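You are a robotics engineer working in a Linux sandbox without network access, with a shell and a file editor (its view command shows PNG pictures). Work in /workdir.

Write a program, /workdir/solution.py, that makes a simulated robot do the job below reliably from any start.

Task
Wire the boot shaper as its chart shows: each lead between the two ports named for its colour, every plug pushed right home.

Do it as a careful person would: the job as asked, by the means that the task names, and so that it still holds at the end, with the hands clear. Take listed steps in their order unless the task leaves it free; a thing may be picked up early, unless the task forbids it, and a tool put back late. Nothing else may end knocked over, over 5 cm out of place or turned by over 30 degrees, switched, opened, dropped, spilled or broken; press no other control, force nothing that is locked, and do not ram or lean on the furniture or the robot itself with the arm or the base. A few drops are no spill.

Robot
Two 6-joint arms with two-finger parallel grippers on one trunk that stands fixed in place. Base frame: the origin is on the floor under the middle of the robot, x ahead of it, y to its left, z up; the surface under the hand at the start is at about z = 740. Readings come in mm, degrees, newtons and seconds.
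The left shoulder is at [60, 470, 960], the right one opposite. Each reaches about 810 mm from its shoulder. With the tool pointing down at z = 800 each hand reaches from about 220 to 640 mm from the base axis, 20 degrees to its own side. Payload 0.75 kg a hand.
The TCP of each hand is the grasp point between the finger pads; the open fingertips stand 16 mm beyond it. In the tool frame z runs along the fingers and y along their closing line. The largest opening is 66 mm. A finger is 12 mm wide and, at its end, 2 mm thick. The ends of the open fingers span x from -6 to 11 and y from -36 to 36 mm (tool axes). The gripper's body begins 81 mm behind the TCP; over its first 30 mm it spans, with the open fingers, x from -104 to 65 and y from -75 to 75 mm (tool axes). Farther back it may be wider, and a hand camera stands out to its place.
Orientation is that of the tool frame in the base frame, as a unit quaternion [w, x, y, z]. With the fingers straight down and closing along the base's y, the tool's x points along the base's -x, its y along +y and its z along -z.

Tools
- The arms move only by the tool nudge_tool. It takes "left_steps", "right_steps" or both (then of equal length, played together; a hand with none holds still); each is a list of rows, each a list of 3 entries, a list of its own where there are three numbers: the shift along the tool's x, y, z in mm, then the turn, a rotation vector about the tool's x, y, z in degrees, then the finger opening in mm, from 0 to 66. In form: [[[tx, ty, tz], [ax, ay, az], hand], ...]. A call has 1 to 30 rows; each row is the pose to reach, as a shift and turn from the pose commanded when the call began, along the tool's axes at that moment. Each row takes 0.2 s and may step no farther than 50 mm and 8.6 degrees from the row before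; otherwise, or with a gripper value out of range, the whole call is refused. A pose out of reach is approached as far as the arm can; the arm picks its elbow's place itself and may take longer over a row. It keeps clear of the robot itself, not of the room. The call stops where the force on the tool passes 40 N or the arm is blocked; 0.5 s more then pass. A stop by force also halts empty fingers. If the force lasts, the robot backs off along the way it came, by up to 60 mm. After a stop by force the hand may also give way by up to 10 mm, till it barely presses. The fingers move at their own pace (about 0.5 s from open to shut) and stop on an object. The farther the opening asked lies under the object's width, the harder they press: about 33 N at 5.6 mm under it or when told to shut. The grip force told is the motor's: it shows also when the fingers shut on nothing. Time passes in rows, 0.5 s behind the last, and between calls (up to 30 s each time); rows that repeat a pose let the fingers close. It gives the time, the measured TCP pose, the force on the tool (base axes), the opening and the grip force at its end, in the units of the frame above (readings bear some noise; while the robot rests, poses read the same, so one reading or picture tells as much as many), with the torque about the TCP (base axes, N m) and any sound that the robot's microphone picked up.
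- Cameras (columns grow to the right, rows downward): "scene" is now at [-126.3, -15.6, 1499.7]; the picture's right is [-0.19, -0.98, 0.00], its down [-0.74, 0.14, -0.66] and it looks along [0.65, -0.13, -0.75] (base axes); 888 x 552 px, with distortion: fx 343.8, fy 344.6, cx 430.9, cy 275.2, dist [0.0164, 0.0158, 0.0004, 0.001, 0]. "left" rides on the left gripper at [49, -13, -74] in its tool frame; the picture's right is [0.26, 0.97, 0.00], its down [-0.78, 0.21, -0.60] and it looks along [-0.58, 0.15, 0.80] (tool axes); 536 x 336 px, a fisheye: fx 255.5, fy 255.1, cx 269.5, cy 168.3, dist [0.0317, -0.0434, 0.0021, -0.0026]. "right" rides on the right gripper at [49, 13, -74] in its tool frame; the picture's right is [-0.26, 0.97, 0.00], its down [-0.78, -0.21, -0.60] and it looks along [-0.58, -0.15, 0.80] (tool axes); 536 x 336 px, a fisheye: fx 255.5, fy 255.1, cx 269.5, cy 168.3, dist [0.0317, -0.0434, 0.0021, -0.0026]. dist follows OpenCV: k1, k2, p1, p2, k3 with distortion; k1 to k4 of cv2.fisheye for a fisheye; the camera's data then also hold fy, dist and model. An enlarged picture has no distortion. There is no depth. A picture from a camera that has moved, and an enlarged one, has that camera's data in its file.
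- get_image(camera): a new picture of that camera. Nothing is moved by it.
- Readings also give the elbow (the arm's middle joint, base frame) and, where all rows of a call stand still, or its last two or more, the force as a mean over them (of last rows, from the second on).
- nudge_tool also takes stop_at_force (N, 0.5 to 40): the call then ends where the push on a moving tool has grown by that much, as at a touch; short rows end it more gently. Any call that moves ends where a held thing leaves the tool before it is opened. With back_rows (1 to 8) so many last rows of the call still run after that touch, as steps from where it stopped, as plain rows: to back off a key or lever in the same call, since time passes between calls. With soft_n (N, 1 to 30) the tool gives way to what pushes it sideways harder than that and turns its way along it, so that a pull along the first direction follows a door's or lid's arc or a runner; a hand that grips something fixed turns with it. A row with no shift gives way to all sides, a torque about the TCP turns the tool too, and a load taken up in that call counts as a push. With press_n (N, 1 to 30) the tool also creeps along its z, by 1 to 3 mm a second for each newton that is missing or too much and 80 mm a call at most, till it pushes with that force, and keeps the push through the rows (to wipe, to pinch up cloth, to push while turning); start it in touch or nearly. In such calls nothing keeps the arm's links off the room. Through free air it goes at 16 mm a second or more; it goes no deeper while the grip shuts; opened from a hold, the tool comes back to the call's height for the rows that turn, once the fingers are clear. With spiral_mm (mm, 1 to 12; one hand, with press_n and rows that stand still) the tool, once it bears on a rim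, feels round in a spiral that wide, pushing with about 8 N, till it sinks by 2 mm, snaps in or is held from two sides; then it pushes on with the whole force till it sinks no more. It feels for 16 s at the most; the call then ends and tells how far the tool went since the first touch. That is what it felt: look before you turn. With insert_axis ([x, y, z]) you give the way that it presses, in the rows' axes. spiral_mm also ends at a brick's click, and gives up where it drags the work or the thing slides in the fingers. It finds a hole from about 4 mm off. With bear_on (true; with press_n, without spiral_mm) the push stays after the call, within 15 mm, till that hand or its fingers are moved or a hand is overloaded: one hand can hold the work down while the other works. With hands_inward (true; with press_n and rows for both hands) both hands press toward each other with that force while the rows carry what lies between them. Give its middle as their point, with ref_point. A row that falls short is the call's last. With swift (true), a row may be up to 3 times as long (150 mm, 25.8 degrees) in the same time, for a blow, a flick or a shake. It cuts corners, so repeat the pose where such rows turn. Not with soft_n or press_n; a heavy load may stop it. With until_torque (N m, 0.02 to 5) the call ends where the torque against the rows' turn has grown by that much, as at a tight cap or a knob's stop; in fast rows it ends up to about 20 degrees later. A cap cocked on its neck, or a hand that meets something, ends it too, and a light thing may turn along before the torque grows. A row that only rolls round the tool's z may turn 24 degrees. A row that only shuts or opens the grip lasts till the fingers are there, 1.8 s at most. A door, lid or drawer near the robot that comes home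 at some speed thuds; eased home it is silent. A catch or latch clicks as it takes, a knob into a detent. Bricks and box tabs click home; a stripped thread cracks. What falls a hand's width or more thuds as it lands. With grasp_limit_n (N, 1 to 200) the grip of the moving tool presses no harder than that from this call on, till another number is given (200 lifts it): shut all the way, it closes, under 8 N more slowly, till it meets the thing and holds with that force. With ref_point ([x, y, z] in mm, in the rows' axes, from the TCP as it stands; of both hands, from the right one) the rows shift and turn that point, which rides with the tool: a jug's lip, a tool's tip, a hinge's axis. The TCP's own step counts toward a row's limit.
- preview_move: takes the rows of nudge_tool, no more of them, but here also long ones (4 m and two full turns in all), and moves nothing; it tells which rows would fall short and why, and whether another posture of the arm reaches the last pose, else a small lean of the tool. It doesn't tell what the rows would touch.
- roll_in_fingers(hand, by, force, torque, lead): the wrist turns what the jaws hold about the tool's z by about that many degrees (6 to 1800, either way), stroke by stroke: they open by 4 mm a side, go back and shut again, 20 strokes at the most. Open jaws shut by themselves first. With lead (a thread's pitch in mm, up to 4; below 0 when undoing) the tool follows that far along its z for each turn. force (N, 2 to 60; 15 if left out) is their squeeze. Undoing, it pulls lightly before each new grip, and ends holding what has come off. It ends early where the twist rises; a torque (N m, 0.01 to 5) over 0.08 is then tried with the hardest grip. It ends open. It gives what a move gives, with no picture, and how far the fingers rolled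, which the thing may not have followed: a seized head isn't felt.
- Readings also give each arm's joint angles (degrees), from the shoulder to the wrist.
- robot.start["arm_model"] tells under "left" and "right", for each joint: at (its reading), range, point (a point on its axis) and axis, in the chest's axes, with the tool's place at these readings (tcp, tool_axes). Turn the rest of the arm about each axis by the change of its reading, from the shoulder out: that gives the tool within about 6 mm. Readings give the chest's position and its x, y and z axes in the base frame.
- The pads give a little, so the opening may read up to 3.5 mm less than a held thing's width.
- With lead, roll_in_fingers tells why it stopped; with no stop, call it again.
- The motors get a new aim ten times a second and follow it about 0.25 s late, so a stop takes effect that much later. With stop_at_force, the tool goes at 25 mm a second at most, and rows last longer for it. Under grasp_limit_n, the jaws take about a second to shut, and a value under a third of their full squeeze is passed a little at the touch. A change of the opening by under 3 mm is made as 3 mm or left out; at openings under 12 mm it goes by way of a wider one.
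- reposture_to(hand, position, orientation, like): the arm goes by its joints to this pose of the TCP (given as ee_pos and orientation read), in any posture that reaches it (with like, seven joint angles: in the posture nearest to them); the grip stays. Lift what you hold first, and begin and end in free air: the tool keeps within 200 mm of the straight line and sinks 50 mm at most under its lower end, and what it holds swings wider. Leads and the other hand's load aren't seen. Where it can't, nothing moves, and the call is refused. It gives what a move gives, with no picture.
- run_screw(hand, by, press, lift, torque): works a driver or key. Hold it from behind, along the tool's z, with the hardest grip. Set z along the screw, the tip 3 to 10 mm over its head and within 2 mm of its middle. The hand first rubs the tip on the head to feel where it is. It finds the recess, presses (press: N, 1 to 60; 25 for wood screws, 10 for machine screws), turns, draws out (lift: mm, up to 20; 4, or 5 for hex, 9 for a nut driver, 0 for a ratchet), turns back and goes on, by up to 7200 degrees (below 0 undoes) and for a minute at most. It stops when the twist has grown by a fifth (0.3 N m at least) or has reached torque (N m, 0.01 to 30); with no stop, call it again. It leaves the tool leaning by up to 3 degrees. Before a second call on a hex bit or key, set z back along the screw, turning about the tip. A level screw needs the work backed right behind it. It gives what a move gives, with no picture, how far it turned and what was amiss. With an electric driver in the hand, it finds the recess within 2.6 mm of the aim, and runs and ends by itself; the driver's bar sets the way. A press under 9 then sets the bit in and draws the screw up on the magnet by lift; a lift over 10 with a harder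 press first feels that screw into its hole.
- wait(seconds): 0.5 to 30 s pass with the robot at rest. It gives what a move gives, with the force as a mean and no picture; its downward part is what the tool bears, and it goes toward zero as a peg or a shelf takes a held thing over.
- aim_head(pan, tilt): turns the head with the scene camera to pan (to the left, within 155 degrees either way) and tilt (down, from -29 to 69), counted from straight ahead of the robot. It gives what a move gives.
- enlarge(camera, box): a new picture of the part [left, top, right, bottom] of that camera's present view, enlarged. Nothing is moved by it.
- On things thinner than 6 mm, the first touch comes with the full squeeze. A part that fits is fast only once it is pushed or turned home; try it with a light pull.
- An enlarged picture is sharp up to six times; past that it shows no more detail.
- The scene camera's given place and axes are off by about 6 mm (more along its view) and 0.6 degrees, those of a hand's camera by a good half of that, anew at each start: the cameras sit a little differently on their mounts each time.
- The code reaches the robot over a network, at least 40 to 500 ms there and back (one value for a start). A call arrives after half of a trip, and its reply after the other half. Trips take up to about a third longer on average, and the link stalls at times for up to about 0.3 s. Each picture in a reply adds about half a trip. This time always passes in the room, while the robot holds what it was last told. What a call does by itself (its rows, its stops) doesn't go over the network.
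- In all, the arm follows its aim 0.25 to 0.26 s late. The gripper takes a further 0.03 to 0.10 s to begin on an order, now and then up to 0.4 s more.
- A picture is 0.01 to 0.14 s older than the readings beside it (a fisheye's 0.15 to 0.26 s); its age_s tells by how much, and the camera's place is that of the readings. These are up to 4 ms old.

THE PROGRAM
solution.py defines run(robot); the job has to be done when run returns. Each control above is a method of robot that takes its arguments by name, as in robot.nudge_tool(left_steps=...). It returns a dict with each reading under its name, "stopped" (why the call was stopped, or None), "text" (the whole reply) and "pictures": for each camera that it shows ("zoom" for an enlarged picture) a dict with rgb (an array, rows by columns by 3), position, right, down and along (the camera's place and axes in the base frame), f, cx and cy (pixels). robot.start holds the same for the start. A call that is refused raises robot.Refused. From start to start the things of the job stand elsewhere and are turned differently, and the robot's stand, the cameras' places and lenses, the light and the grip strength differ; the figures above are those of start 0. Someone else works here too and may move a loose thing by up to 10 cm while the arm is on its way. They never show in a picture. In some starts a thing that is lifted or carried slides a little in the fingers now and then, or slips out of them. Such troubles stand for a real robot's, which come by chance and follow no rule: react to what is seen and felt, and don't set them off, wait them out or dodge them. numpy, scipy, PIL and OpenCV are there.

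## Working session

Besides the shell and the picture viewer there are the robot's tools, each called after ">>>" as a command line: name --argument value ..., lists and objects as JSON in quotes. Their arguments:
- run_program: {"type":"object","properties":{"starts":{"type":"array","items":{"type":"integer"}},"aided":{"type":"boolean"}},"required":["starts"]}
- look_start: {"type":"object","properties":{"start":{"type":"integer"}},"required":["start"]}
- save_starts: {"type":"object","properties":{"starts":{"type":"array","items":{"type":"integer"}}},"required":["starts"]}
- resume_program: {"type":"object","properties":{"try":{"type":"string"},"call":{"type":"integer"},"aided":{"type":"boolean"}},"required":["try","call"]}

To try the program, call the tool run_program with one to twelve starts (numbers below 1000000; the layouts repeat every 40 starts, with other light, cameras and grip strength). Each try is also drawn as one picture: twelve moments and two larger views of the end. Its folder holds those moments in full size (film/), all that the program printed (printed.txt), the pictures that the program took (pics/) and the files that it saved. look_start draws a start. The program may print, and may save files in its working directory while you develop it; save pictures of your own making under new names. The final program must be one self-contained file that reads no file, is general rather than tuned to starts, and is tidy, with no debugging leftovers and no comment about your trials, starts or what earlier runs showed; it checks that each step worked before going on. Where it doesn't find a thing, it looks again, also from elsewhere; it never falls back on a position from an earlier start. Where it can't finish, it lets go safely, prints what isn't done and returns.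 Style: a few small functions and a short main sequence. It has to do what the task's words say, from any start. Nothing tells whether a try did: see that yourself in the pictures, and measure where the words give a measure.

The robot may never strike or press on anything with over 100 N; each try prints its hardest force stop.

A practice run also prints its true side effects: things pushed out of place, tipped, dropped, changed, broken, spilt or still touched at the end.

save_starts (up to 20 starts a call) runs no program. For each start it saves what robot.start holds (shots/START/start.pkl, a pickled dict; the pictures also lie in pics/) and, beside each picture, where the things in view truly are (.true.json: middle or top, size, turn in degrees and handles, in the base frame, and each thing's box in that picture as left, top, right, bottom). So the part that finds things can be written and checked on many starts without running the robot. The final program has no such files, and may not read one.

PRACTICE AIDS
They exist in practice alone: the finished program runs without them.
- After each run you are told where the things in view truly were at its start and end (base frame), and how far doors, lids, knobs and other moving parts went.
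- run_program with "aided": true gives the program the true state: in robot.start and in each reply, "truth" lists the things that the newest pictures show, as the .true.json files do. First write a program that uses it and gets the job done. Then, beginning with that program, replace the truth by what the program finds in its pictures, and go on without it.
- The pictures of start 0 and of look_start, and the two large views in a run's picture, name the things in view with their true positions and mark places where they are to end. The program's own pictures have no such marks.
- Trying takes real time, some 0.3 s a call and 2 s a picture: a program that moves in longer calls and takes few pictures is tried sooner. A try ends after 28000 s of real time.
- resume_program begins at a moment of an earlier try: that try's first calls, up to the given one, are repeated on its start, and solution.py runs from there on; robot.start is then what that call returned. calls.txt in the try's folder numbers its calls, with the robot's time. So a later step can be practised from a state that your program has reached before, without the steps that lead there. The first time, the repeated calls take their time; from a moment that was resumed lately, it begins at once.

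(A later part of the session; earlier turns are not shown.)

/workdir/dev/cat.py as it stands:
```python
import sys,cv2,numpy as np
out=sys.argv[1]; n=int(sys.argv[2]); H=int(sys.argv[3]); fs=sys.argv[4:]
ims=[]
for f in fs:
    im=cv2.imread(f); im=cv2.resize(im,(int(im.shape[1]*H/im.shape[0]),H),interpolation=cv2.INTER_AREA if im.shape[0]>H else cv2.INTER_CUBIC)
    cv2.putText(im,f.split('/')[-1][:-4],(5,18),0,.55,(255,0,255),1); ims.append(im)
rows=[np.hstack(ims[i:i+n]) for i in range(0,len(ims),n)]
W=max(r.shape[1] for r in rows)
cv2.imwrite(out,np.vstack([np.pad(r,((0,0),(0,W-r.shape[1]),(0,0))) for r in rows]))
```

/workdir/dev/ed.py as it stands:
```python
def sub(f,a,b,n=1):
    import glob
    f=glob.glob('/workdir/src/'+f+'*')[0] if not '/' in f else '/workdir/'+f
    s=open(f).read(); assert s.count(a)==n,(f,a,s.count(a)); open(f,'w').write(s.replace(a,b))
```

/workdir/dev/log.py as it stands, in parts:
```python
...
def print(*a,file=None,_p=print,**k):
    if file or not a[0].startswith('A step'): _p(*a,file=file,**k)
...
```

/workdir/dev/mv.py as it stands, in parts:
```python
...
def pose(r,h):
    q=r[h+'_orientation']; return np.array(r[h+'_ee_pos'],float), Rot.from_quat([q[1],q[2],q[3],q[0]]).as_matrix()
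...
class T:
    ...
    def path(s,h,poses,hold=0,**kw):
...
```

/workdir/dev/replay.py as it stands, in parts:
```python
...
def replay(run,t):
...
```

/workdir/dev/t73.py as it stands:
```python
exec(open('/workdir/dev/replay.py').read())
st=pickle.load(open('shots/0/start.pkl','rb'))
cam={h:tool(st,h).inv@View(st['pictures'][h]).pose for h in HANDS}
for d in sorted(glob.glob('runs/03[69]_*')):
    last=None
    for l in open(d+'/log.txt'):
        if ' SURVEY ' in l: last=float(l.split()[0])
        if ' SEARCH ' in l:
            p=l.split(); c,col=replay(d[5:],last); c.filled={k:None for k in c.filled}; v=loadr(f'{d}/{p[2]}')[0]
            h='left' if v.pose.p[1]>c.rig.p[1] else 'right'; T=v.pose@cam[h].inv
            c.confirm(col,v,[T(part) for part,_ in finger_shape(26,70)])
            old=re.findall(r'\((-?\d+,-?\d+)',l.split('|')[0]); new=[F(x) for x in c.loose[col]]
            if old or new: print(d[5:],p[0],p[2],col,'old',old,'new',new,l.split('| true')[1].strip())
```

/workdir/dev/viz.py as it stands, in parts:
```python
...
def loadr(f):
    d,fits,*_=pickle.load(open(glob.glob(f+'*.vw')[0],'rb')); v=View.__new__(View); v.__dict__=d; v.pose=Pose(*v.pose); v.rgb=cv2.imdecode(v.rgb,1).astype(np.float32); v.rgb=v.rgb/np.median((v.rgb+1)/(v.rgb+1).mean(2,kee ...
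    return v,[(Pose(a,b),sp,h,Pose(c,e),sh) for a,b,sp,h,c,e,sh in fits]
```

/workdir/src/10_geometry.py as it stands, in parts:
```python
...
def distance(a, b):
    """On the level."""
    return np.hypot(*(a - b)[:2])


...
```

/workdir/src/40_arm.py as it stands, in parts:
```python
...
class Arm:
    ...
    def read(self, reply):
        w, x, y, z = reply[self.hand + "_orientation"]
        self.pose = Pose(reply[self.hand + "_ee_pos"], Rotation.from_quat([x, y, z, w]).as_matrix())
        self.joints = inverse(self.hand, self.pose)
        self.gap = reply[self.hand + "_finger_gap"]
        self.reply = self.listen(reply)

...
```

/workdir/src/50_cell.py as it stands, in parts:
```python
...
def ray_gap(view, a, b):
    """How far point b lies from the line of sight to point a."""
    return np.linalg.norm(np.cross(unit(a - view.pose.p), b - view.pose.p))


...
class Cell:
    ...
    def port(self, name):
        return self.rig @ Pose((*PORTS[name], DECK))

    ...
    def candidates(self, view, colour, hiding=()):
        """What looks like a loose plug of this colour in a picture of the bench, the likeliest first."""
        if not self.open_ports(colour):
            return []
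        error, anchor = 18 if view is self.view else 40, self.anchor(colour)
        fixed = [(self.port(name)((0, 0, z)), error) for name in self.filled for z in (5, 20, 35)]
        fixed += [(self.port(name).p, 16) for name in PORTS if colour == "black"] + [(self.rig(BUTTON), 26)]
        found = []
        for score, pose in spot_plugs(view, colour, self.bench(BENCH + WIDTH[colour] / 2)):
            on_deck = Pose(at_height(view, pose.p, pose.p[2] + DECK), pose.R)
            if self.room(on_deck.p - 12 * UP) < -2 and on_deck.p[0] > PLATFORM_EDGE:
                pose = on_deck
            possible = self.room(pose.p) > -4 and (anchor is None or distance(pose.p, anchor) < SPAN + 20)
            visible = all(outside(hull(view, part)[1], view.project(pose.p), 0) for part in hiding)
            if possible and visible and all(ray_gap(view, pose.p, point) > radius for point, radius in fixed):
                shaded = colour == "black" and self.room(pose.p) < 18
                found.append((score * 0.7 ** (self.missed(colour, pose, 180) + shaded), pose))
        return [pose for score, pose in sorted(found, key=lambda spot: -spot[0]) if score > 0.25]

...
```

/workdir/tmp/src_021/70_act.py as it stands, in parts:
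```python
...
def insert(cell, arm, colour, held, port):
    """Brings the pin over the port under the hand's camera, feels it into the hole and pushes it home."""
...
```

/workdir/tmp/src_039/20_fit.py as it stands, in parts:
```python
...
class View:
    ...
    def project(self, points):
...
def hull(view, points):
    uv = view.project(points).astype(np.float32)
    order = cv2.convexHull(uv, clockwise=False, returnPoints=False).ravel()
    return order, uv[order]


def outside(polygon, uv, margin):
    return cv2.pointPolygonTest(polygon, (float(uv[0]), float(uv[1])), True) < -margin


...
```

```bash
cd /workdir && sed -i 's/v=loadr(f.{d}\/{p\[2\]}.)\[0\]$/&; c.wide=c.view/' dev/t73.py && python dev/t73.py
```

```text
036_start34 849.2 v121 green old ['555,133'] new ['(555,133,746 y-24)'] [393, -45, 746]t90 [529, 184, 797]t0
036_start34 900.8 v126 green old ['554,135'] new [] [381, -34, 751]t67 [529, 184, 797]t1
036_start48 321.8 v044 green old ['408,-35'] new ['(408,-35,746 y-90)'] [440, -26, 750]t69 [532, 156, 797]t1
036_start48 519.8 v070 red old ['485,255'] new ['(485,255,748 y78)'] [532, 212, 789]t1 [499, 267, 751]t76
036_start48 589.9 v075 red old ['487,255'] new ['(488,255,748 y72)'] [532, 212, 789]t1 [499, 267, 751]t76
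036_start48 737.9 v086 red old ['486,255'] new ['(486,255,748 y84)'] [532, 212, 789]t0 [496, 268, 751]t75
036_start52 573.4 v079 blue old ['510,267'] new ['(510,267,748 y168)'] [489, 260, 774]t8 [482, -12, 789]t1
036_start52 603.4 v083 blue old ['510,267'] new ['(510,267,748 y168)'] [489, 260, 774]t8 [482, -12, 789]t1
036_start52 635.9 v087 blue old ['511,266'] new ['(509,266,748 y167)'] [489, 260, 774]t8 [482, -12, 789]t1
036_start52 666.1 v091 blue old ['509,266'] new ['(509,266,748 y174)'] [489, 260, 774]t8 [482, -12, 789]t1
036_start52 697.2 v095 blue old ['510,267'] new ['(509,267,748 y174)'] [489, 260, 774]t8 [482, -12, 789]t1
036_start52 729.5 v099 blue old ['510,266'] new ['(510,266,748 y174)'] [489, 260, 774]t8 [482, -12, 789]t1
036_start52 867.4 v118 blue old [] new ['(510,266,748 y167)'] [489, 260, 774]t8 [482, -12, 789]t1
036_start52 912.0 v123 blue old ['509,267'] new ['(509,267,748 y174)'] [489, 260, 774]t8 [482, -12, 789]t1
036_start52 942.1 v127 blue old ['509,266'] new ['(508,266,748 y174)'] [489, 260, 774]t8 [482, -12, 789]t1
036_start52 973.5 v131 blue old ['510,267'] new ['(510,267,748 y168)'] [489, 260, 774]t8 [482, -12, 789]t1
036_start52 1006.0 v135 blue old ['509,266'] new ['(509,266,748 y174)'] [489, 260, 774]t8 [482, -12, 789]t1
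036_start52 1036.4 v139 blue old ['511,267'] new ['(511,267,748 y167)'] [489, 260, 774]t8 [482, -12, 789]t1
036_start52 1066.7 v143 blue old ['511,266'] new ['(511,266,748 y167)'] [489, 260, 774]t8 [482, -12, 789]t1
036_start52 1099.6 v147 blue old ['509,266'] new ['(509,266,748 y174)'] [489, 260, 774]t8 [482, -12, 789]t1
036_start52 1129.7 v151 blue old ['510,267'] new ['(510,267,748 y168)'] [489, 260, 774]t8 [482, -12, 789]t1
036_start52 1160.2 v155 blue old ['508,266'] new ['(508,266,748 y174)'] [489, 260, 774]t8 [482, -12, 789]t1
036_start52 1192.7 v159 blue old ['511,267'] new [] [489, 260, 774]t8 [482, -12, 789]t1
036_start52 1222.7 v163 blue old ['507,267'] new ['(508,266,748 y174)'] [489, 260, 774]t8 [482, -12, 789]t1
036_start52 1252.7 v167 blue old ['510,267'] new ['(508,267,748 y174)'] [489, 260, 774]t8 [482, -12, 789]t1
036_start62 950.6 v125 black old [] new ['(279,32,746 y71)'] [459, 120, 749]t90 [582, -50, 798]t1
036_start62 980.1 v127 black old ['473,119'] new ['(473,119,746 y107)'] [459, 120, 749]t90 [582, -50, 798]t1
036_start71 644.9 v079 blue old ['513,-208'] new ['(513,-208,748 y-65)'] [500, -218, 748]t81 [532, -162, 789]t1
039_start45 612.0 v082 blue old ['552,61'] new ['(552,61,748 y-120)'] [435, -34, 748]t90 [532, -12, 789]t0
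039_start45 659.9 v087 blue old [] new ['(440,-36,748 y143)'] [435, -34, 748]t90 [532, -12, 789]t0
039_start53 787.5 v115 black old ['271,227'] new ['(271,227,746 y72)'] [482, 100, 797]t0 [318, 151, 747]t86
039_start53 943.5 v129 black old [] new ['(305,170,746 y107)'] [482, 100, 797]t0 [318, 151, 747]t86
039_start53 966.9 v131 black old ['321,155'] new ['(321,155,746 y83)'] [482, 100, 797]t0 [318, 151, 747]t86
039_start88 1164.3 v162 black old ['431,174'] new ['(431,174,746 y-156)'] [532, 100, 797]t1 [426, 189, 746]t90
```

```bash
cd /workdir && python - <<'EOF'
import sys; sys.path.insert(0,'dev')
from ed import sub
sub('50','''            visible = all(outside(hull(view, part)[1], view.project(pose.p), 0) for part in hiding)
            if possible and visible and all(ray_gap(view, pose.p, point) > radius for point, radius in fixed):
''','''            plain = view is self.view or distance(pose.p, view.pose.p) < 300
            plain &= all(outside(hull(view, part)[1], view.project(pose.p), 0) for part in hiding)
            if possible and plain and all(ray_gap(view, pose.p, point) > radius for point, radius in fixed):
''')
EOF
python dev/t73.py | grep -v 036_start52; python dev/t73.py | grep 036_start52 | head -3
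```

```text
036_start34 849.2 v121 green old ['555,133'] new ['(555,133,746 y-24)'] [393, -45, 746]t90 [529, 184, 797]t0
036_start34 900.8 v126 green old ['554,135'] new [] [381, -34, 751]t67 [529, 184, 797]t1
036_start48 321.8 v044 green old ['408,-35'] new [] [440, -26, 750]t69 [532, 156, 797]t1
036_start48 519.8 v070 red old ['485,255'] new ['(485,255,748 y78)'] [532, 212, 789]t1 [499, 267, 751]t76
036_start48 589.9 v075 red old ['487,255'] new ['(488,255,748 y72)'] [532, 212, 789]t1 [499, 267, 751]t76
036_start48 737.9 v086 red old ['486,255'] new ['(486,255,748 y84)'] [532, 212, 789]t0 [496, 268, 751]t75
036_start62 950.6 v125 black old [] new ['(279,32,746 y71)'] [459, 120, 749]t90 [582, -50, 798]t1
036_start62 980.1 v127 black old ['473,119'] new [] [459, 120, 749]t90 [582, -50, 798]t1
036_start71 644.9 v079 blue old ['513,-208'] new ['(513,-208,748 y-65)'] [500, -218, 748]t81 [532, -162, 789]t1
039_start45 612.0 v082 blue old ['552,61'] new [] [435, -34, 748]t90 [532, -12, 789]t0
039_start45 659.9 v087 blue old [] new ['(440,-36,748 y143)'] [435, -34, 748]t90 [532, -12, 789]t0
039_start53 787.5 v115 black old ['271,227'] new ['(271,227,746 y72)'] [482, 100, 797]t0 [318, 151, 747]t86
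039_start53 966.9 v131 black old ['321,155'] new ['(321,155,746 y83)'] [482, 100, 797]t0 [318, 151, 747]t86
039_start88 1164.3 v162 black old ['431,174'] new ['(431,174,746 y-156)'] [532, 100, 797]t1 [426, 189, 746]t90
036_start52 573.4 v079 blue old ['510,267'] new ['(510,267,748 y168)'] [489, 260, 774]t8 [482, -12, 789]t1
036_start52 603.4 v083 blue old ['510,267'] new ['(510,267,748 y168)'] [489, 260, 774]t8 [482, -12, 789]t1
036_start52 635.9 v087 blue old ['511,266'] new ['(509,266,748 y167)'] [489, 260, 774]t8 [482, -12, 789]t1
```

```bash
cd /workdir && cat > dev/t74.py <<'EOF'
exec(open('/workdir/dev/replay.py').read())
for run,t,n,p in (('036_start34',840,'v121',(555,133,746)),('036_start62',945,'v127',(473,119,746))):
    c,col=replay(run,t); v=loadr(f'runs/{run}/{n}')[0]; p=np.array(p,float)
    print(v.pose.p,c.rig.p,c.filled,distance(p,v.pose.p),v.project(p),v.rgb.shape,[(k,int(ray_gap(v,p,c.port(k)((0,0,20))))) for k in c.filled])
EOF
python dev/t74.py; python dev/cat.py tmp/o.png 2 400 runs/036_start34/v121*.jpg runs/036_start62/v127*.jpg
```

```text
[ 283.35  250.17 1001.  ] [532.54 -49.3  740.  ] {'HEAT L', 'LEFT FORM PROBE', 'LEFT FORM HEAT', 'PROBE R', 'RIGHT FORM PROBE', 'HEAT R', 'RIGHT FORM HEAT'} 295.84351927126465 [451.38 353.01] (536, 536, 3) [('HEAT L', 86), ('LEFT FORM PROBE', 43), ('LEFT FORM HEAT', 92), ('PROBE R', 245), ('RIGHT FORM PROBE', 418), ('HEAT R', 299), ('RIGHT FORM HEAT', 471)]
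[ 291.33 -449.73 1003.75] [584.83 -48.43 740.  ] {'HEAT L', 'LEFT FORM PROBE', 'LEFT FORM HEAT', 'PROBE R', 'START', 'RIGHT FORM PROBE', 'HEAT R', 'PROBE L', 'RIGHT FORM HEAT'} 597.0400008371993 [253.75 497.76] (536, 536, 3) [('HEAT L', 130), ('LEFT FORM PROBE', 122), ('LEFT FORM HEAT', 129), ('PROBE R', 175), ('START', 157), ('RIGHT FORM PROBE', 243), ('HEAT R', 196), ('PROBE L', 142), ('RIGHT FORM HEAT', 267)]
```

View /workdir/tmp/o.png

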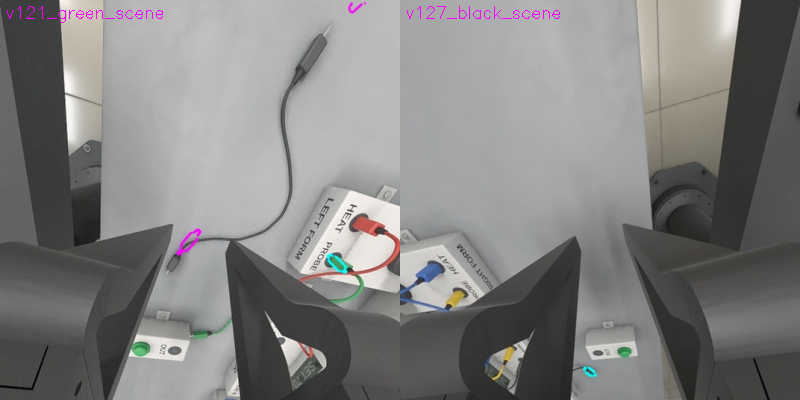

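```bash
cd /workdir && sed -i 's/18 if view is self.view else 40, self.anchor/18 if view is self.view else 55, self.anchor/; s/distance(pose.p, view.pose.p) < 300/distance(pose.p, view.pose.p) < 400/' src/50_cell.py && sed -n '/def candidates/,/def confirm/p' src/50_cell.py && python dev/t73.py | grep -v 036_start52 | cut -c1-130; ./build.sh log
```

```text
    def candidates(self, view, colour, hiding=()):
        """What looks like a loose plug of this colour in a picture of the bench, the likeliest first."""
        if not self.open_ports(colour):
            return []
        error, anchor = 18 if view is self.view else 55, self.anchor(colour)
        fixed = [(self.port(name)((0, 0, z)), error) for name in self.filled for z in (5, 20, 35)]
        fixed += [(self.port(name).p, 16) for name in PORTS if colour == "black"] + [(self.rig(BUTTON), 26)]
        found = []
        for score, pose in spot_plugs(view, colour, self.bench(BENCH + WIDTH[colour] / 2)):
            on_deck = Pose(at_height(view, pose.p, pose.p[2] + DECK), pose.R)
            if self.room(on_deck.p - 12 * UP) < -2 and on_deck.p[0] > PLATFORM_EDGE:
                pose = on_deck
            possible = self.room(pose.p) > -4 and (anchor is None or distance(pose.p, anchor) < SPAN + 20)
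            plain = view is self.view or distance(pose.p, view.pose.p) < 400
            plain &= all(outside(hull(view, part)[1], view.project(pose.p), 0) for part in hiding)
            if possible and plain and all(ray_gap(view, pose.p, point) > radius for point, radius in fixed):
                shaded = colour == "black" and self.room(pose.p) < 18
                found.append((score * 0.7 ** (self.missed(colour, pose, 180) + shaded), pose))
        return [pose for score, pose in sorted(found, key=lambda spot: -spot[0]) if score > 0.25]

    def examine(self, view, colour, guess):
        """The score and pose of a plug at guess.

        One whose mate is in a port may be standing on its pin's tip. One that a hand missed may point the other way.
        """
        found = []
        for yaw, (roll, pitch) in product((0, 180), [(0, 0), (45, 0)] + [(0, 40)] * (self.anchor(colour) is not None)):
            z = guess.p[2] + pitch * (PIN[colour] + 10) / 72
            way = Pose(at_height(view, guess.p, z), guess.R @ about(2, yaw) @ turn((roll, pitch, 0)))
            pose, rating = sight(view, colour, swung(way))
            pose = Pose((*at_height(view, pose.p, z)[:2], guess.p[2]), level(pose).R)
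            plain = rating[0] > (0.72 if colour == "black" else 0.6)
            doubt = 0.4 * self.missed(colour, pose, 45) or -0.6 * bool(self.missed(colour, pose, 180))
            found.append((rating @ WEIGHTS * plain - doubt, pose))
        return max(found, key=lambda sighting: sighting[0])

    def confirm(self, colour, view=None, hiding=()):
036_start34 849.2 v121 green old ['555,133'] new ['(389,-122,746 y-144)'] [393, -45, 746]t90 [529, 184, 797]t0
036_start34 900.8 v126 green old ['554,135'] new [] [381, -34, 751]t67 [529, 184, 797]t1
036_start48 321.8 v044 green old ['408,-35'] new [] [440, -26, 750]t69 [532, 156, 797]t1
036_start48 519.8 v070 red old ['485,255'] new ['(485,255,748 y78)'] [532, 212, 789]t1 [499, 267, 751]t76
036_start48 589.9 v075 red old ['487,255'] new ['(488,255,748 y72)'] [532, 212, 789]t1 [499, 267, 751]t76
036_start48 737.9 v086 red old ['486,255'] new ['(486,255,748 y84)'] [532, 212, 789]t0 [496, 268, 751]t75
036_start62 950.6 v125 black old [] new ['(279,32,746 y71)'] [459, 120, 749]t90 [582, -50, 798]t1
036_start62 980.1 v127 black old ['473,119'] new [] [459, 120, 749]t90 [582, -50, 798]t1
036_start71 644.9 v079 blue old ['513,-208'] new ['(513,-208,748 y-65)'] [500, -218, 748]t81 [532, -162, 789]t1
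039_start45 612.0 v082 blue old ['552,61'] new [] [435, -34, 748]t90 [532, -12, 789]t0
039_start45 659.9 v087 blue old [] new ['(440,-36,748 y143)'] [435, -34, 748]t90 [532, -12, 789]t0
039_start53 787.5 v115 black old ['271,227'] new ['(271,227,746 y72)'] [482, 100, 797]t0 [318, 151, 747]t86
039_start53 943.5 v129 black old [] new ['(305,170,746 y107)'] [482, 100, 797]t0 [318, 151, 747]t86
039_start53 966.9 v131 black old ['321,155'] new ['(321,155,746 y83)'] [482, 100, 797]t0 [318, 151, 747]t86
039_start88 1164.3 v162 black old ['431,174'] new ['(431,174,746 y-156)'] [532, 100, 797]t1 [426, 189, 746]t90
1826 solution.py
```

```bash
cd /workdir && sed -i 's/distance(pose.p, view.pose.p) < 400/distance(pose.p, view.pose.p) < 300/' src/50_cell.py && ./build.sh log && cp -r src tmp/src_040
```

```text
1826 solution.py
```

>>> run_program --starts '[54,55,56,57,59,60,61,63,64,65,67,68]' --aided true

```text
start 54: the program ran to its end; ended at 866 s after 494 calls; force stops 0; side effects: none; picture: runs/040_start54/film.png
truly, at the start (base frame, mm): red lead middle [383.0, 346.0, 743.0]; red plug middle [315.0, 486.0, 747.0], turned -52.0 degrees; red plug middle [352.0, 193.0, 747.0], turned -111.0 degrees; green lead middle [362.0, -251.0, 746.0]; green plug middle [333.0, -112.0, 746.0], turned 72.0 degrees; green plug middle [302.0, -390.0, 746.0], turned -175.0 degrees; black lead middle [328.0, 269.0, 743.0]; black plug middle [306.0, 402.0, 746.0], turned -22.0 degrees; black plug middle [256.0, 126.0, 746.0], turned 170.0 degrees; yellow lead middle [298.0, -269.0, 743.0]; yellow plug middle [256.0, -127.0, 746.0], turned -15.0 degrees; yellow plug middle [248.0, -407.0, 746.0], turned -174.0 degrees; blue lead middle [407.0, -191.0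, 743.0]; blue plug middle [369.0, -41.0, 747.0], turned -63.0 degrees; blue plug middle [352.0, -336.0, 747.0], turned 83.0 degrees
truly, at the end (base frame, mm): red lead middle [512.0, 220.0, 852.0]; red plug middle [532.0, 162.0, 789.0], turned 1.0 degrees; red plug middle [529.0, 340.0, 789.0], turned 116.0 degrees; green lead middle [559.0, 205.0, 867.0]; green plug middle [529.0, 284.0, 797.0], turned -1.0 degrees; green plug middle [532.0, 106.0, 797.0], turned -178.0 degrees; black lead middle [454.0, 82.0, 829.0]; black plug middle [344.0, 50.0, 797.0], turned -88.0 degrees; black plug middle [532.0, 50.0, 797.0], turned 177.0 degrees; yellow lead middle [515.0, -77.0, 829.0]; yellow plug middle [529.0, -184.0, 797.0], turned 5.0 degrees; yellow plug middle [532.0, -6.0, 797.0], turned -168.0 degrees; blue lead middle [534.0, -163.0, 862.0]; blue plug middle [532.0, -62.0, 789.0], turned 1.0 degrees; blue plug middle [529.0, -240.0, 789.0], turned -177.0 degrees; spares box lid flap middle [422.0, -627.0, 741.0], turned to 0.0 degrees (shut 90.0, open 0.0)
truly, parts that move: spares box lid flap turns from 90 (shut) to 0 (open) degrees: 0 at the start, 0 to 0 on the way, 0 at the end

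start 55: the program ran to its end; ended at 1139 s after 621 calls; force stops 0; side effects: none; picture: runs/040_start55/film.png
truly, at the start (base frame, mm): red lead middle [341.0, 210.0, 743.0]; red plug middle [295.0, 359.0, 747.0], turned -65.0 degrees; red plug middle [287.0, 63.0, 747.0], turned -123.0 degrees; green lead middle [401.0, -237.0, 743.0]; green plug middle [362.0, -94.0, 746.0], turned -10.0 degrees; green plug middle [346.0, -374.0, 746.0], turned 175.0 degrees; black lead middle [492.0, 212.0, 743.0]; black plug middle [415.0, 339.0, 746.0], turned -4.0 degrees; black plug middle [470.0, 65.0, 746.0], turned -153.0 degrees; yellow lead middle [440.0, -296.0, 744.0]; yellow plug middle [335.0, -188.0, 746.0], turned 17.0 degrees; yellow plug middle [465.0, -444.0, 746.0], turned 30.0 degrees; blue lead middle [474.0, -263.0, 744.0]; blue plug middle [431.0, -114.0, 747.0], turned -130.0 degrees; blue plug middle [423.0, -409.0, 747.0], turned -155.0 degrees
truly, at the end (base frame, mm): red lead middle [571.0, 228.0, 819.0]; red plug middle [582.0, 162.0, 789.0], turned -3.0 degrees; red plug middle [579.0, 340.0, 789.0], turned -178.0 degrees; green lead middle [624.0, 190.0, 851.0]; green plug middle [579.0, 284.0, 797.0], turned 1.0 degrees; green plug middle [582.0, 106.0, 797.0], turned 179.0 degrees; black lead middle [495.0, 94.0, 856.0]; black plug middle [394.0, 50.0, 797.0], turned 2.0 degrees; black plug middle [582.0, 50.0, 797.0], turned 167.0 degrees; yellow lead middle [561.0, -71.0, 818.0]; yellow plug middle [579.0, -184.0, 797.0], turned 2.0 degrees; yellow plug middle [582.0, -6.0, 797.0], turned -154.0 degrees; blue lead middle [546.0, -160.0, 833.0]; blue plug middle [579.0, -240.0, 789.0], turned 179.0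 degrees; blue plug middle [582.0, -62.0, 789.0], turned -172.0 degrees; spares box lid flap middle [472.0, -627.0, 741.0], turned to 0.0 degrees (shut 90.0, open 0.0)
truly, parts that move: spares box lid flap turns from 90 (shut) to 0 (open) degrees: 0 at the start, 0 to 0 on the way, 0 at the end

start 56: the program ran to its end; ended at 1229 s after 549 calls; force stops 0; side effects: none; picture: runs/040_start56/film.png
truly, at the start (base frame, mm): red lead middle [498.0, 355.0, 767.0]; red plug middle [515.0, 505.0, 747.0], turned 125.0 degrees; red plug middle [423.0, 224.0, 747.0], turned -153.0 degrees; green lead middle [341.0, -221.0, 743.0]; green plug middle [292.0, -82.0, 746.0], turned -13.0 degrees; green plug middle [297.0, -362.0, 746.0], turned -171.0 degrees; black lead middle [402.0, 418.0, 743.0]; black plug middle [346.0, 556.0, 746.0], turned -13.0 degrees; black plug middle [357.0, 277.0, 746.0], turned -162.0 degrees; yellow lead middle [303.0, -227.0, 743.0]; yellow plug middle [261.0, -85.0, 746.0], turned -16.0 degrees; yellow plug middle [253.0, -365.0, 746.0], turned -173.0 degrees; blue lead middle [442.0, -199.0, 743.0]; blue plug middle [387.0, -54.0, 747.0], turned -58.0 degrees; blue plug middle [404.0, -349.0, 747.0], turned -117.0 degrees
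truly, at the end (base frame, mm): red lead middle [537.0, 249.0, 823.0]; red plug middle [532.0, 162.0, 789.0], turned -6.0 degrees; red plug middle [529.0, 340.0, 789.0], turned 0.0 degrees; green lead middle [502.0, 173.0, 820.0]; green plug middle [529.0, 284.0, 797.0], turned -178.0 degrees; green plug middle [532.0, 106.0, 797.0], turned -4.0 degrees; black lead middle [454.0, 71.0, 834.0]; black plug middle [532.0, 50.0, 797.0], turned -6.0 degrees; black plug middle [344.0, 50.0, 797.0], turned 96.0 degrees; yellow lead middle [505.0, -78.0, 835.0]; yellow plug middle [529.0, -184.0, 797.0], turned 1.0 degrees; yellow plug middle [532.0, -6.0, 797.0], turned -162.0 degrees; blue lead middle [511.0, -164.0, 861.0]; blue plug middle [529.0, -240.0, 789.0], turned 178.0 degrees; blue plug middle [532.0, -62.0, 789.0], turned -173.0 degrees; spares box lid flap middle [422.0, -627.0, 741.0], turned to 0.0 degrees (shut 90.0, open 0.0)
truly, parts that move: spares box lid flap turns from 90 (shut) to 0 (open) degrees: 0 at the start, 0 to 0 on the way, 0 at the end

start 57: the program ran to its end; ended at 902 s after 471 calls; force stops 0; side effects: none; picture: runs/040_start57/film.png
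truly, at the start (base frame, mm): red lead middle [381.0, 372.0, 745.0]; red plug middle [481.0, 491.0, 747.0], turned 178.0 degrees; red plug middle [366.0, 218.0, 747.0], turned -29.0 degrees; green lead middle [341.0, -212.0, 743.0]; green plug middle [297.0, -71.0, 746.0], turned -15.0 degrees; green plug middle [293.0, -351.0, 746.0], turned -173.0 degrees; black lead middle [367.0, 396.0, 743.0]; black plug middle [343.0, 543.0, 746.0], turned -25.0 degrees; black plug middle [293.0, 267.0, 746.0], turned -174.0 degrees; yellow lead middle [299.0, -202.0, 743.0]; yellow plug middle [258.0, -60.0, 746.0], turned -17.0 degrees; yellow plug middle [247.0, -340.0, 746.0], turned -173.0 degrees; blue lead middle [415.0, -228.0, 743.0]; blue plug middle [370.0, -79.0, 747.0], turned -62.0 degrees; blue plug middle [366.0, -375.0, 747.0], turned -121.0 degrees
truly, at the end (base frame, mm): red lead middle [531.0, 238.0, 829.0]; red plug middle [532.0, 162.0, 789.0], turned 0.0 degrees; red plug middle [529.0, 340.0, 789.0], turned 129.0 degrees; green lead middle [576.0, 197.0, 845.0]; green plug middle [529.0, 284.0, 797.0], turned 4.0 degrees; green plug middle [532.0, 106.0, 797.0], turned -172.0 degrees; black lead middle [468.0, 55.0, 819.0]; black plug middle [532.0, 50.0, 797.0], turned -3.0 degrees; black plug middle [344.0, 50.0, 797.0], turned -90.0 degrees; yellow lead middle [510.0, -125.0, 842.0]; yellow plug middle [529.0, -184.0, 797.0], turned -3.0 degrees; yellow plug middle [532.0, -7.0, 797.0], turned -168.0 degrees; blue lead middle [503.0, -144.0, 842.0]; blue plug middle [529.0, -240.0, 789.0], turned 176.0 degrees; blue plug middle [532.0, -62.0, 789.0], turned -180.0 degrees; spares box lid flap middle [422.0, -627.0, 741.0], turned to 0.0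 degrees (shut 90.0, open 0.0)
truly, parts that move: spares box lid flap turns from 90 (shut) to 0 (open) degrees: 0 at the start, 0 to 0 on the way, 0 at the end

start 59: the program ran to its end; ended at 1311 s after 660 calls; force stops 3, the hardest at 40 N; side effects: none; picture: runs/040_start59/film.png
truly, at the start (base frame, mm): red lead middle [383.0, 200.0, 743.0]; red plug middle [339.0, 350.0, 747.0], turned -66.0 degrees; red plug middle [326.0, 54.0, 747.0], turned -124.0 degrees; green lead middle [380.0, -236.0, 743.0]; green plug middle [353.0, -102.0, 746.0], turned 5.0 degrees; green plug middle [390.0, -380.0, 746.0], turned -95.0 degrees; black lead middle [256.0, 309.0, 743.0]; black plug middle [230.0, 456.0, 746.0], turned -25.0 degrees; black plug middle [182.0, 180.0, 746.0], turned -175.0 degrees; yellow lead middle [242.0, -259.0, 743.0]; yellow plug middle [184.0, -123.0, 746.0], turned -10.0 degrees; yellow plug middle [206.0, -402.0, 746.0], turned -166.0 degrees; blue lead middle [388.0, -281.0, 743.0]; blue plug middle [400.0, -126.0, 747.0], turned -102.0 degrees; blue plug middle [289.0, -400.0, 747.0], turned -139.0 degrees
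truly, at the end (base frame, mm): red lead middle [470.0, 268.0, 880.0]; red plug middle [482.0, 162.0, 789.0], turned 4.0 degrees; red plug middle [479.0, 340.0, 789.0], turned 14.0 degrees; green lead middle [490.0, 181.0, 869.0]; green plug middle [479.0, 284.0, 797.0], turned 12.0 degrees; green plug middle [482.0, 106.0, 797.0], turned -130.0 degrees; black lead middle [393.0, 91.0, 845.0]; black plug middle [482.0, 50.0, 797.0], turned 3.0 degrees; black plug middle [294.0, 50.0, 797.0], turned -84.0 degrees; yellow lead middle [483.0, -75.0, 833.0]; yellow plug middle [479.0, -184.0, 797.0], turned -180.0 degrees; yellow plug middle [482.0, -6.0, 797.0], turned -175.0 degrees; blue lead middle [526.0, -155.0, 850.0]; blue plug middle [482.0, -62.0, 789.0], turned 1.0 degrees; blue plug middle [479.0, -240.0, 789.0], turned -176.0 degrees; spares box lid flap middle [372.0, -627.0, 741.0], turned to 0.0 degrees (shut 90.0, open 0.0)
truly, parts that move: spares box lid flap turns from 90 (shut) to 0 (open) degrees: 0 at the start, 0 to 0 on the way, 0 at the end; spares box left lid wing turns from 90 (shut) to 0 (open) degrees: 0 at the start, 0 to 0 on the way, 0 at the end; spares box lid turns from 90 (shut) to 0 (open) degrees: 0 at the start, 0 to 0 on the way, 0 at the end

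start 60: the program ran to its end; ended at 1005 s after 566 calls; force stops 1, the hardest at 40 N; side effects: none; picture: runs/040_start60/film.png
truly, at the start (base frame, mm): red lead middle [450.0, 263.0, 744.0]; red plug middle [376.0, 385.0, 747.0], turned -32.0 degrees; red plug middle [462.0, 102.0, 747.0], turned -73.0 degrees; green lead middle [331.0, -289.0, 743.0]; green plug middle [278.0, -151.0, 746.0], turned -11.0 degrees; green plug middle [290.0, -431.0, 746.0], turned -170.0 degrees; black lead middle [401.0, 185.0, 743.0]; black plug middle [297.0, 292.0, 746.0], turned 12.0 degrees; black plug middle [413.0, 37.0, 746.0], turned -143.0 degrees; yellow lead middle [270.0, -333.0, 743.0]; yellow plug middle [226.0, -192.0, 746.0], turned -16.0 degrees; yellow plug middle [221.0, -472.0, 746.0], turned -172.0 degrees; blue lead middle [500.0, -400.0, 743.0]; blue plug middle [438.0, -255.0, 747.0], turned -68.0 degrees; blue plug middle [501.0, -545.0, 747.0], turned -95.0 degrees
truly, at the end (base frame, mm): red lead middle [532.0, 159.0, 851.0]; red plug middle [532.0, 62.0, 789.0], turned 2.0 degrees; red plug middle [529.0, 240.0, 789.0], turned -168.0 degrees; green lead middle [513.0, 71.0, 824.0]; green plug middle [532.0, 6.0, 797.0], turned 18.0 degrees; green plug middle [529.0, 184.0, 797.0], turned -174.0 degrees; black lead middle [459.0, -11.0, 851.0]; black plug middle [532.0, -50.0, 797.0], turned -22.0 degrees; black plug middle [344.0, -50.0, 797.0], turned -86.0 degrees; yellow lead middle [526.0, -228.0, 843.0]; yellow plug middle [529.0, -284.0, 797.0], turned -14.0 degrees; yellow plug middle [532.0, -106.0, 797.0], turned 179.0 degrees; blue lead middle [559.0, -245.0, 841.0]; blue plug middle [529.0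, -340.0, 789.0], turned -47.0 degrees; blue plug middle [532.0, -162.0, 789.0], turned -178.0 degrees; pressure stud middle [267.0, 631.0, 758.0], turned -90.0 degrees
truly, parts that move: spares box lid flap turns from 90 (shut) to 0 (open) degrees: 0 at the start, 0 to 0 on the way, 0 at the end

start 61: the program ran to its end; ended at 950 s after 503 calls; force stops 2, the hardest at 50 N; side effects: none; picture: runs/040_start61/film.png
truly, at the start (base frame, mm): red lead middle [410.0, 291.0, 743.0]; red plug middle [431.0, 450.0, 747.0], turned -157.0 degrees; red plug middle [330.0, 172.0, 747.0], turned -155.0 degrees; green lead middle [316.0, -206.0, 743.0]; green plug middle [281.0, -63.0, 746.0], turned -19.0 degrees; green plug middle [258.0, -342.0, 746.0], turned -177.0 degrees; black lead middle [284.0, 434.0, 743.0]; black plug middle [216.0, 567.0, 746.0], turned -8.0 degrees; black plug middle [252.0, 289.0, 746.0], turned -157.0 degrees; yellow lead middle [239.0, -167.0, 743.0]; yellow plug middle [190.0, -28.0, 746.0], turned -14.0 degrees; yellow plug middle [196.0, -308.0, 746.0], turned -170.0 degrees; blue lead middle [410.0, -78.0, 743.0]; blue plug middle [362.0, 64.0, 747.0], turned -51.0 degrees; blue plug middle [384.0, -231.0, 747.0], turned -115.0 degrees
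truly, at the end (base frame, mm): red lead middle [501.0, 305.0, 866.0]; red plug middle [482.0, 212.0, 789.0], turned -4.0 degrees; red plug middle [479.0, 390.0, 789.0], turned -41.0 degrees; green lead middle [482.0, 248.0, 883.0]; green plug middle [479.0, 334.0, 797.0], turned 27.0 degrees; green plug middle [482.0, 156.0, 797.0], turned 87.0 degrees; black lead middle [416.0, 119.0, 827.0]; black plug middle [294.0, 100.0, 797.0], turned -87.0 degrees; black plug middle [482.0, 100.0, 797.0], turned -179.0 degrees; yellow lead middle [458.0, -23.0, 826.0]; yellow plug middle [479.0, -134.0, 797.0], turned -5.0 degrees; yellow plug middle [482.0, 44.0, 797.0], turned -153.0 degrees; blue lead middle [465.0, -101.0, 849.0]; blue plug middle [479.0, -190.0, 789.0], turned -178.0 degrees; blue plug middle [482.0, -12.0, 789.0], turned -173.0 degrees; spares box lid flap middle [372.0, -577.0, 741.0], turned to 0.0 degrees (shut 90.0, open 0.0)
truly, parts that move: spares box lid flap turns from 90 (shut) to 0 (open) degrees: 0 at the start, 0 to 0 on the way, 0 at the end; spares box left lid wing turns from 90 (shut) to 0 (open) degrees: 0 at the start, 0 to 0 on the way, 0 at the end; spares box lid turns from 90 (shut) to 0 (open) degrees: 0 at the start, 0 to 0 on the way, 0 at the end

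start 63: the program ran to its end; ended at 862 s after 467 calls; force stops 0; side effects: none; picture: runs/040_start63/film.png
truly, at the start (base frame, mm): red lead middle [476.0, 230.0, 756.0]; red plug middle [484.0, 360.0, 747.0], turned -2.0 degrees; red plug middle [469.0, 65.0, 747.0], turned 11.0 degrees; green lead middle [357.0, -212.0, 744.0]; green plug middle [320.0, -69.0, 746.0], turned -62.0 degrees; green plug middle [302.0, -349.0, 746.0], turned -20.0 degrees; black lead middle [335.0, 373.0, 743.0]; black plug middle [272.0, 508.0, 746.0], turned -10.0 degrees; black plug middle [297.0, 229.0, 746.0], turned -160.0 degrees; yellow lead middle [309.0, -154.0, 743.0]; yellow plug middle [258.0, -15.0, 746.0], turned -11.0 degrees; yellow plug middle [268.0, -295.0, 746.0], turned 178.0 degrees; blue lead middle [450.0, -231.0, 743.0]; blue plug middle [374.0, -98.0, 747.0], turned -40.0 degrees; blue plug middle [437.0, -387.0, 747.0], turned -118.0 degrees
truly, at the end (base frame, mm): red lead middle [510.0, 249.0, 842.0]; red plug middle [532.0, 162.0, 789.0], turned -2.0 degrees; red plug middle [529.0, 340.0, 789.0], turned 94.0 degrees; green lead middle [516.0, 172.0, 819.0]; green plug middle [532.0, 106.0, 797.0], turned 0.0 degrees; green plug middle [529.0, 284.0, 797.0], turned -171.0 degrees; black lead middle [454.0, 87.0, 827.0]; black plug middle [532.0, 50.0, 797.0], turned -7.0 degrees; black plug middle [344.0, 50.0, 797.0], turned -81.0 degrees; yellow lead middle [517.0, -129.0, 836.0]; yellow plug middle [529.0, -184.0, 797.0], turned -5.0 degrees; yellow plug middle [532.0, -6.0, 797.0], turned -167.0 degrees; blue lead middle [501.0, -145.0, 834.0]; blue plug middle [529.0, -240.0, 789.0], turned 170.0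 degrees; blue plug middle [532.0, -62.0, 789.0], turned 178.0 degrees; spares box lid flap middle [422.0, -627.0, 741.0], turned to 0.0 degrees (shut 90.0, open 0.0)
truly, parts that move: spares box lid flap turns from 90 (shut) to 0 (open) degrees: 0 at the start, 0 to 0 on the way, 0 at the end

start 64: the program ran to its end; ended at 1231 s after 608 calls; force stops 5, the hardest at 47 N; side effects: none; picture: runs/040_start64/film.png
truly, at the start (base frame, mm): red lead middle [451.0, 281.0, 743.0]; red plug middle [433.0, 444.0, 747.0], turned -64.0 degrees; red plug middle [382.0, 153.0, 747.0], turned -147.0 degrees; green lead middle [458.0, -219.0, 744.0]; green plug middle [446.0, -63.0, 746.0], turned 127.0 degrees; green plug middle [386.0, -336.0, 746.0], turned -179.0 degrees; black lead middle [326.0, 240.0, 743.0]; black plug middle [293.0, 386.0, 746.0], turned -23.0 degrees; black plug middle [259.0, 108.0, 746.0], turned -172.0 degrees; yellow lead middle [275.0, -291.0, 743.0]; yellow plug middle [221.0, -154.0, 746.0], turned -12.0 degrees; yellow plug middle [235.0, -434.0, 746.0], turned -168.0 degrees; blue lead middle [452.0, -359.0, 743.0]; blue plug middle [438.0, -218.0, 747.0], turned -102.0 degrees; blue plug middle [403.0, -511.0, 747.0], turned -108.0 degrees
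truly, at the end (base frame, mm): red lead middle [527.0, 157.0, 857.0]; red plug middle [532.0, 62.0, 789.0], turned -1.0 degrees; red plug middle [529.0, 240.0, 789.0], turned 4.0 degrees; green lead middle [532.0, 80.0, 834.0]; green plug middle [529.0, 184.0, 797.0], turned 4.0 degrees; green plug middle [532.0, 7.0, 801.0], turned 175.0 degrees; black lead middle [457.0, -80.0, 821.0]; black plug middle [532.0, -50.0, 797.0], turned -30.0 degrees; black plug middle [344.0, -50.0, 797.0], turned -91.0 degrees; yellow lead middle [508.0, -174.0, 823.0]; yellow plug middle [529.0, -284.0, 797.0], turned -6.0 degrees; yellow plug middle [532.0, -106.0, 797.0], turned -179.0 degrees; blue lead middle [508.0, -260.0, 856.0]; blue plug middle [529.0, -340.0, 789.0], turned -124.0 degrees; blue plug middle [532.0, -162.0, 789.0], turned -177.0 degrees; pressure stud middle [267.0, 631.0, 758.0], turned -90.0 degrees
truly, parts that move: spares box lid flap turns from 90 (shut) to 0 (open) degrees: 0 at the start, 0 to 0 on the way, 0 at the end

start 65: the program ran to its end; ended at 944 s after 511 calls; force stops 2, the hardest at 42 N; side effects: none; picture: runs/040_start65/film.png
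truly, at the start (base frame, mm): red lead middle [497.0, 315.0, 743.0]; red plug middle [474.0, 475.0, 747.0], turned -68.0 degrees; red plug middle [437.0, 182.0, 747.0], turned -144.0 degrees; green lead middle [400.0, -104.0, 745.0]; green plug middle [468.0, 24.0, 746.0], turned 158.0 degrees; green plug middle [414.0, -251.0, 746.0], turned -14.0 degrees; black lead middle [440.0, 390.0, 743.0]; black plug middle [424.0, 548.0, 746.0], turned -4.0 degrees; black plug middle [369.0, 273.0, 746.0], turned 179.0 degrees; yellow lead middle [362.0, -198.0, 743.0]; yellow plug middle [352.0, -51.0, 746.0], turned 60.0 degrees; yellow plug middle [283.0, -322.0, 746.0], turned 172.0 degrees; blue lead middle [532.0, -211.0, 769.0]; blue plug middle [513.0, -63.0, 747.0], turned -56.0 degrees; blue plug middle [523.0, -359.0, 747.0], turned -124.0 degrees
truly, at the end (base frame, mm): red lead middle [576.0, 252.0, 858.0]; red plug middle [582.0, 162.0, 789.0], turned -2.0 degrees; red plug middle [579.0, 340.0, 789.0], turned 13.0 degrees; green lead middle [573.0, 179.0, 828.0]; green plug middle [582.0, 106.0, 797.0], turned 1.0 degrees; green plug middle [579.0, 284.0, 797.0], turned 102.0 degrees; black lead middle [492.0, 16.0, 845.0]; black plug middle [582.0, 50.0, 797.0], turned -12.0 degrees; black plug middle [394.0, 50.0, 797.0], turned 96.0 degrees; yellow lead middle [593.0, -88.0, 829.0]; yellow plug middle [582.0, -6.0, 797.0], turned 25.0 degrees; yellow plug middle [579.0, -184.0, 797.0], turned 179.0 degrees; blue lead middle [577.0, -179.0, 820.0]; blue plug middle [579.0, -240.0, 789.0], turned 91.0 degrees; blue plug middle [582.0, -62.0, 789.0], turned -169.0 degrees; spares box lid flap middle [472.0, -627.0, 741.0], turned to 0.0 degrees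 (shut 90.0, open 0.0)
truly, parts that move: spares box lid flap turns from 90 (shut) to 0 (open) degrees: 0 at the start, 0 to 0 on the way, 0 at the end

start 67: the program ran to its end; ended at 999 s after 513 calls; force stops 1, the hardest at 40 N; side effects: none; picture: runs/040_start67/film.png
truly, at the start (base frame, mm): red lead middle [401.0, 297.0, 743.0]; red plug middle [325.0, 434.0, 747.0], turned -53.0 degrees; red plug middle [378.0, 143.0, 747.0], turned -111.0 degrees; green lead middle [441.0, -139.0, 743.0]; green plug middle [407.0, 5.0, 746.0], turned -19.0 degrees; green plug middle [382.0, -274.0, 746.0], turned 135.0 degrees; black lead middle [323.0, 302.0, 743.0]; black plug middle [278.0, 444.0, 746.0], turned -18.0 degrees; black plug middle [267.0, 164.0, 746.0], turned -167.0 degrees; yellow lead middle [400.0, -364.0, 743.0]; yellow plug middle [304.0, -252.0, 746.0], turned 8.0 degrees; yellow plug middle [410.0, -511.0, 746.0], turned -149.0 degrees; blue lead middle [342.0, -237.0, 748.0]; blue plug middle [258.0, -107.0, 747.0], turned -114.0 degrees; blue plug middle [344.0, -390.0, 747.0], turned 164.0 degrees
truly, at the end (base frame, mm): red lead middle [491.0, 210.0, 843.0]; red plug middle [532.0, 112.0, 789.0], turned 4.0 degrees; red plug middle [529.0, 290.0, 789.0], turned 21.0 degrees; green lead middle [517.0, 134.0, 841.0]; green plug middle [529.0, 234.0, 797.0], turned 7.0 degrees; green plug middle [532.0, 56.0, 797.0], turned -131.0 degrees; black lead middle [455.0, 7.0, 831.0]; black plug middle [532.0, 0.0, 797.0], turned -15.0 degrees; black plug middle [344.0, 0.0, 797.0], turned -82.0 degrees; yellow lead middle [538.0, -158.0, 814.0]; yellow plug middle [532.0, -56.0, 797.0], turned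 -87.0 degrees; yellow plug middle [529.0, -234.0, 797.0], turned 177.0 degrees; blue lead middle [527.0, -178.0, 819.0]; blue plug middle [529.0, -290.0, 789.0], turned -12.0 degrees; blue plug middle [532.0, -112.0, 789.0], turned 179.0 degrees; pressure stud middle [267.0, 681.0, 758.0], turned -90.0 degrees
truly, parts that move: spares box lid flap turns from 90 (shut) to 0 (open) degrees: 0 at the start, 0 to 0 on the way, 0 at the end

start 68: the program ran to its end; ended at 1051 s after 500 calls; force stops 0; side effects: none; picture: runs/040_start68/film.png
truly, at the start (base frame, mm): red lead middle [475.0, 200.0, 743.0]; red plug middle [409.0, 342.0, 747.0], turned -57.0 degrees; red plug middle [440.0, 47.0, 747.0], turned -116.0 degrees; green lead middle [482.0, -385.0, 759.0]; green plug middle [426.0, -249.0, 746.0], turned -148.0 degrees; green plug middle [533.0, -508.0, 746.0], turned 71.0 degrees; black lead middle [398.0, 361.0, 743.0]; black plug middle [313.0, 483.0, 746.0], turned -1.0 degrees; black plug middle [385.0, 212.0, 746.0], turned -150.0 degrees; yellow lead middle [361.0, -216.0, 743.0]; yellow plug middle [311.0, -77.0, 746.0], turned -10.0 degrees; yellow plug middle [318.0, -357.0, 746.0], turned -172.0 degrees; blue lead middle [441.0, -254.0, 743.0]; blue plug middle [379.0, -111.0, 747.0], turned -51.0 degrees; blue plug middle [411.0, -406.0, 747.0], turned -116.0 degrees
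truly, at the end (base frame, mm): red lead middle [591.0, 217.0, 837.0]; red plug middle [579.0, 290.0, 789.0], turned 4.0 degrees; red plug middle [582.0, 112.0, 789.0], turned 179.0 degrees; green lead middle [573.0, 132.0, 849.0]; green plug middle [579.0, 234.0, 797.0], turned -85.0 degrees; green plug middle [582.0, 56.0, 797.0], turned 166.0 degrees; black lead middle [485.0, -12.0, 848.0]; black plug middle [582.0, 0.0, 797.0], turned -18.0 degrees; black plug middle [394.0, 0.0, 797.0], turned -83.0 degrees; yellow lead middle [609.0, -138.0, 873.0]; yellow plug middle [582.0, -56.0, 797.0], turned 12.0 degrees; yellow plug middle [579.0, -234.0, 797.0], turned 169.0 degrees; blue lead middle [615.0, -209.0, 861.0]; blue plug middle [582.0, -112.0, 789.0], turned 0.0 degrees; blue plug middle [579.0, -290.0, 789.0], turned 88.0 degrees; pressure stud middle [317.0, 681.0, 758.0], turned -90.0 degrees
truly, parts that move: spares box lid flap turns from 90 (shut) to 0 (open) degrees: 0 at the start, 0 to 0 on the way, 0 at the end
```

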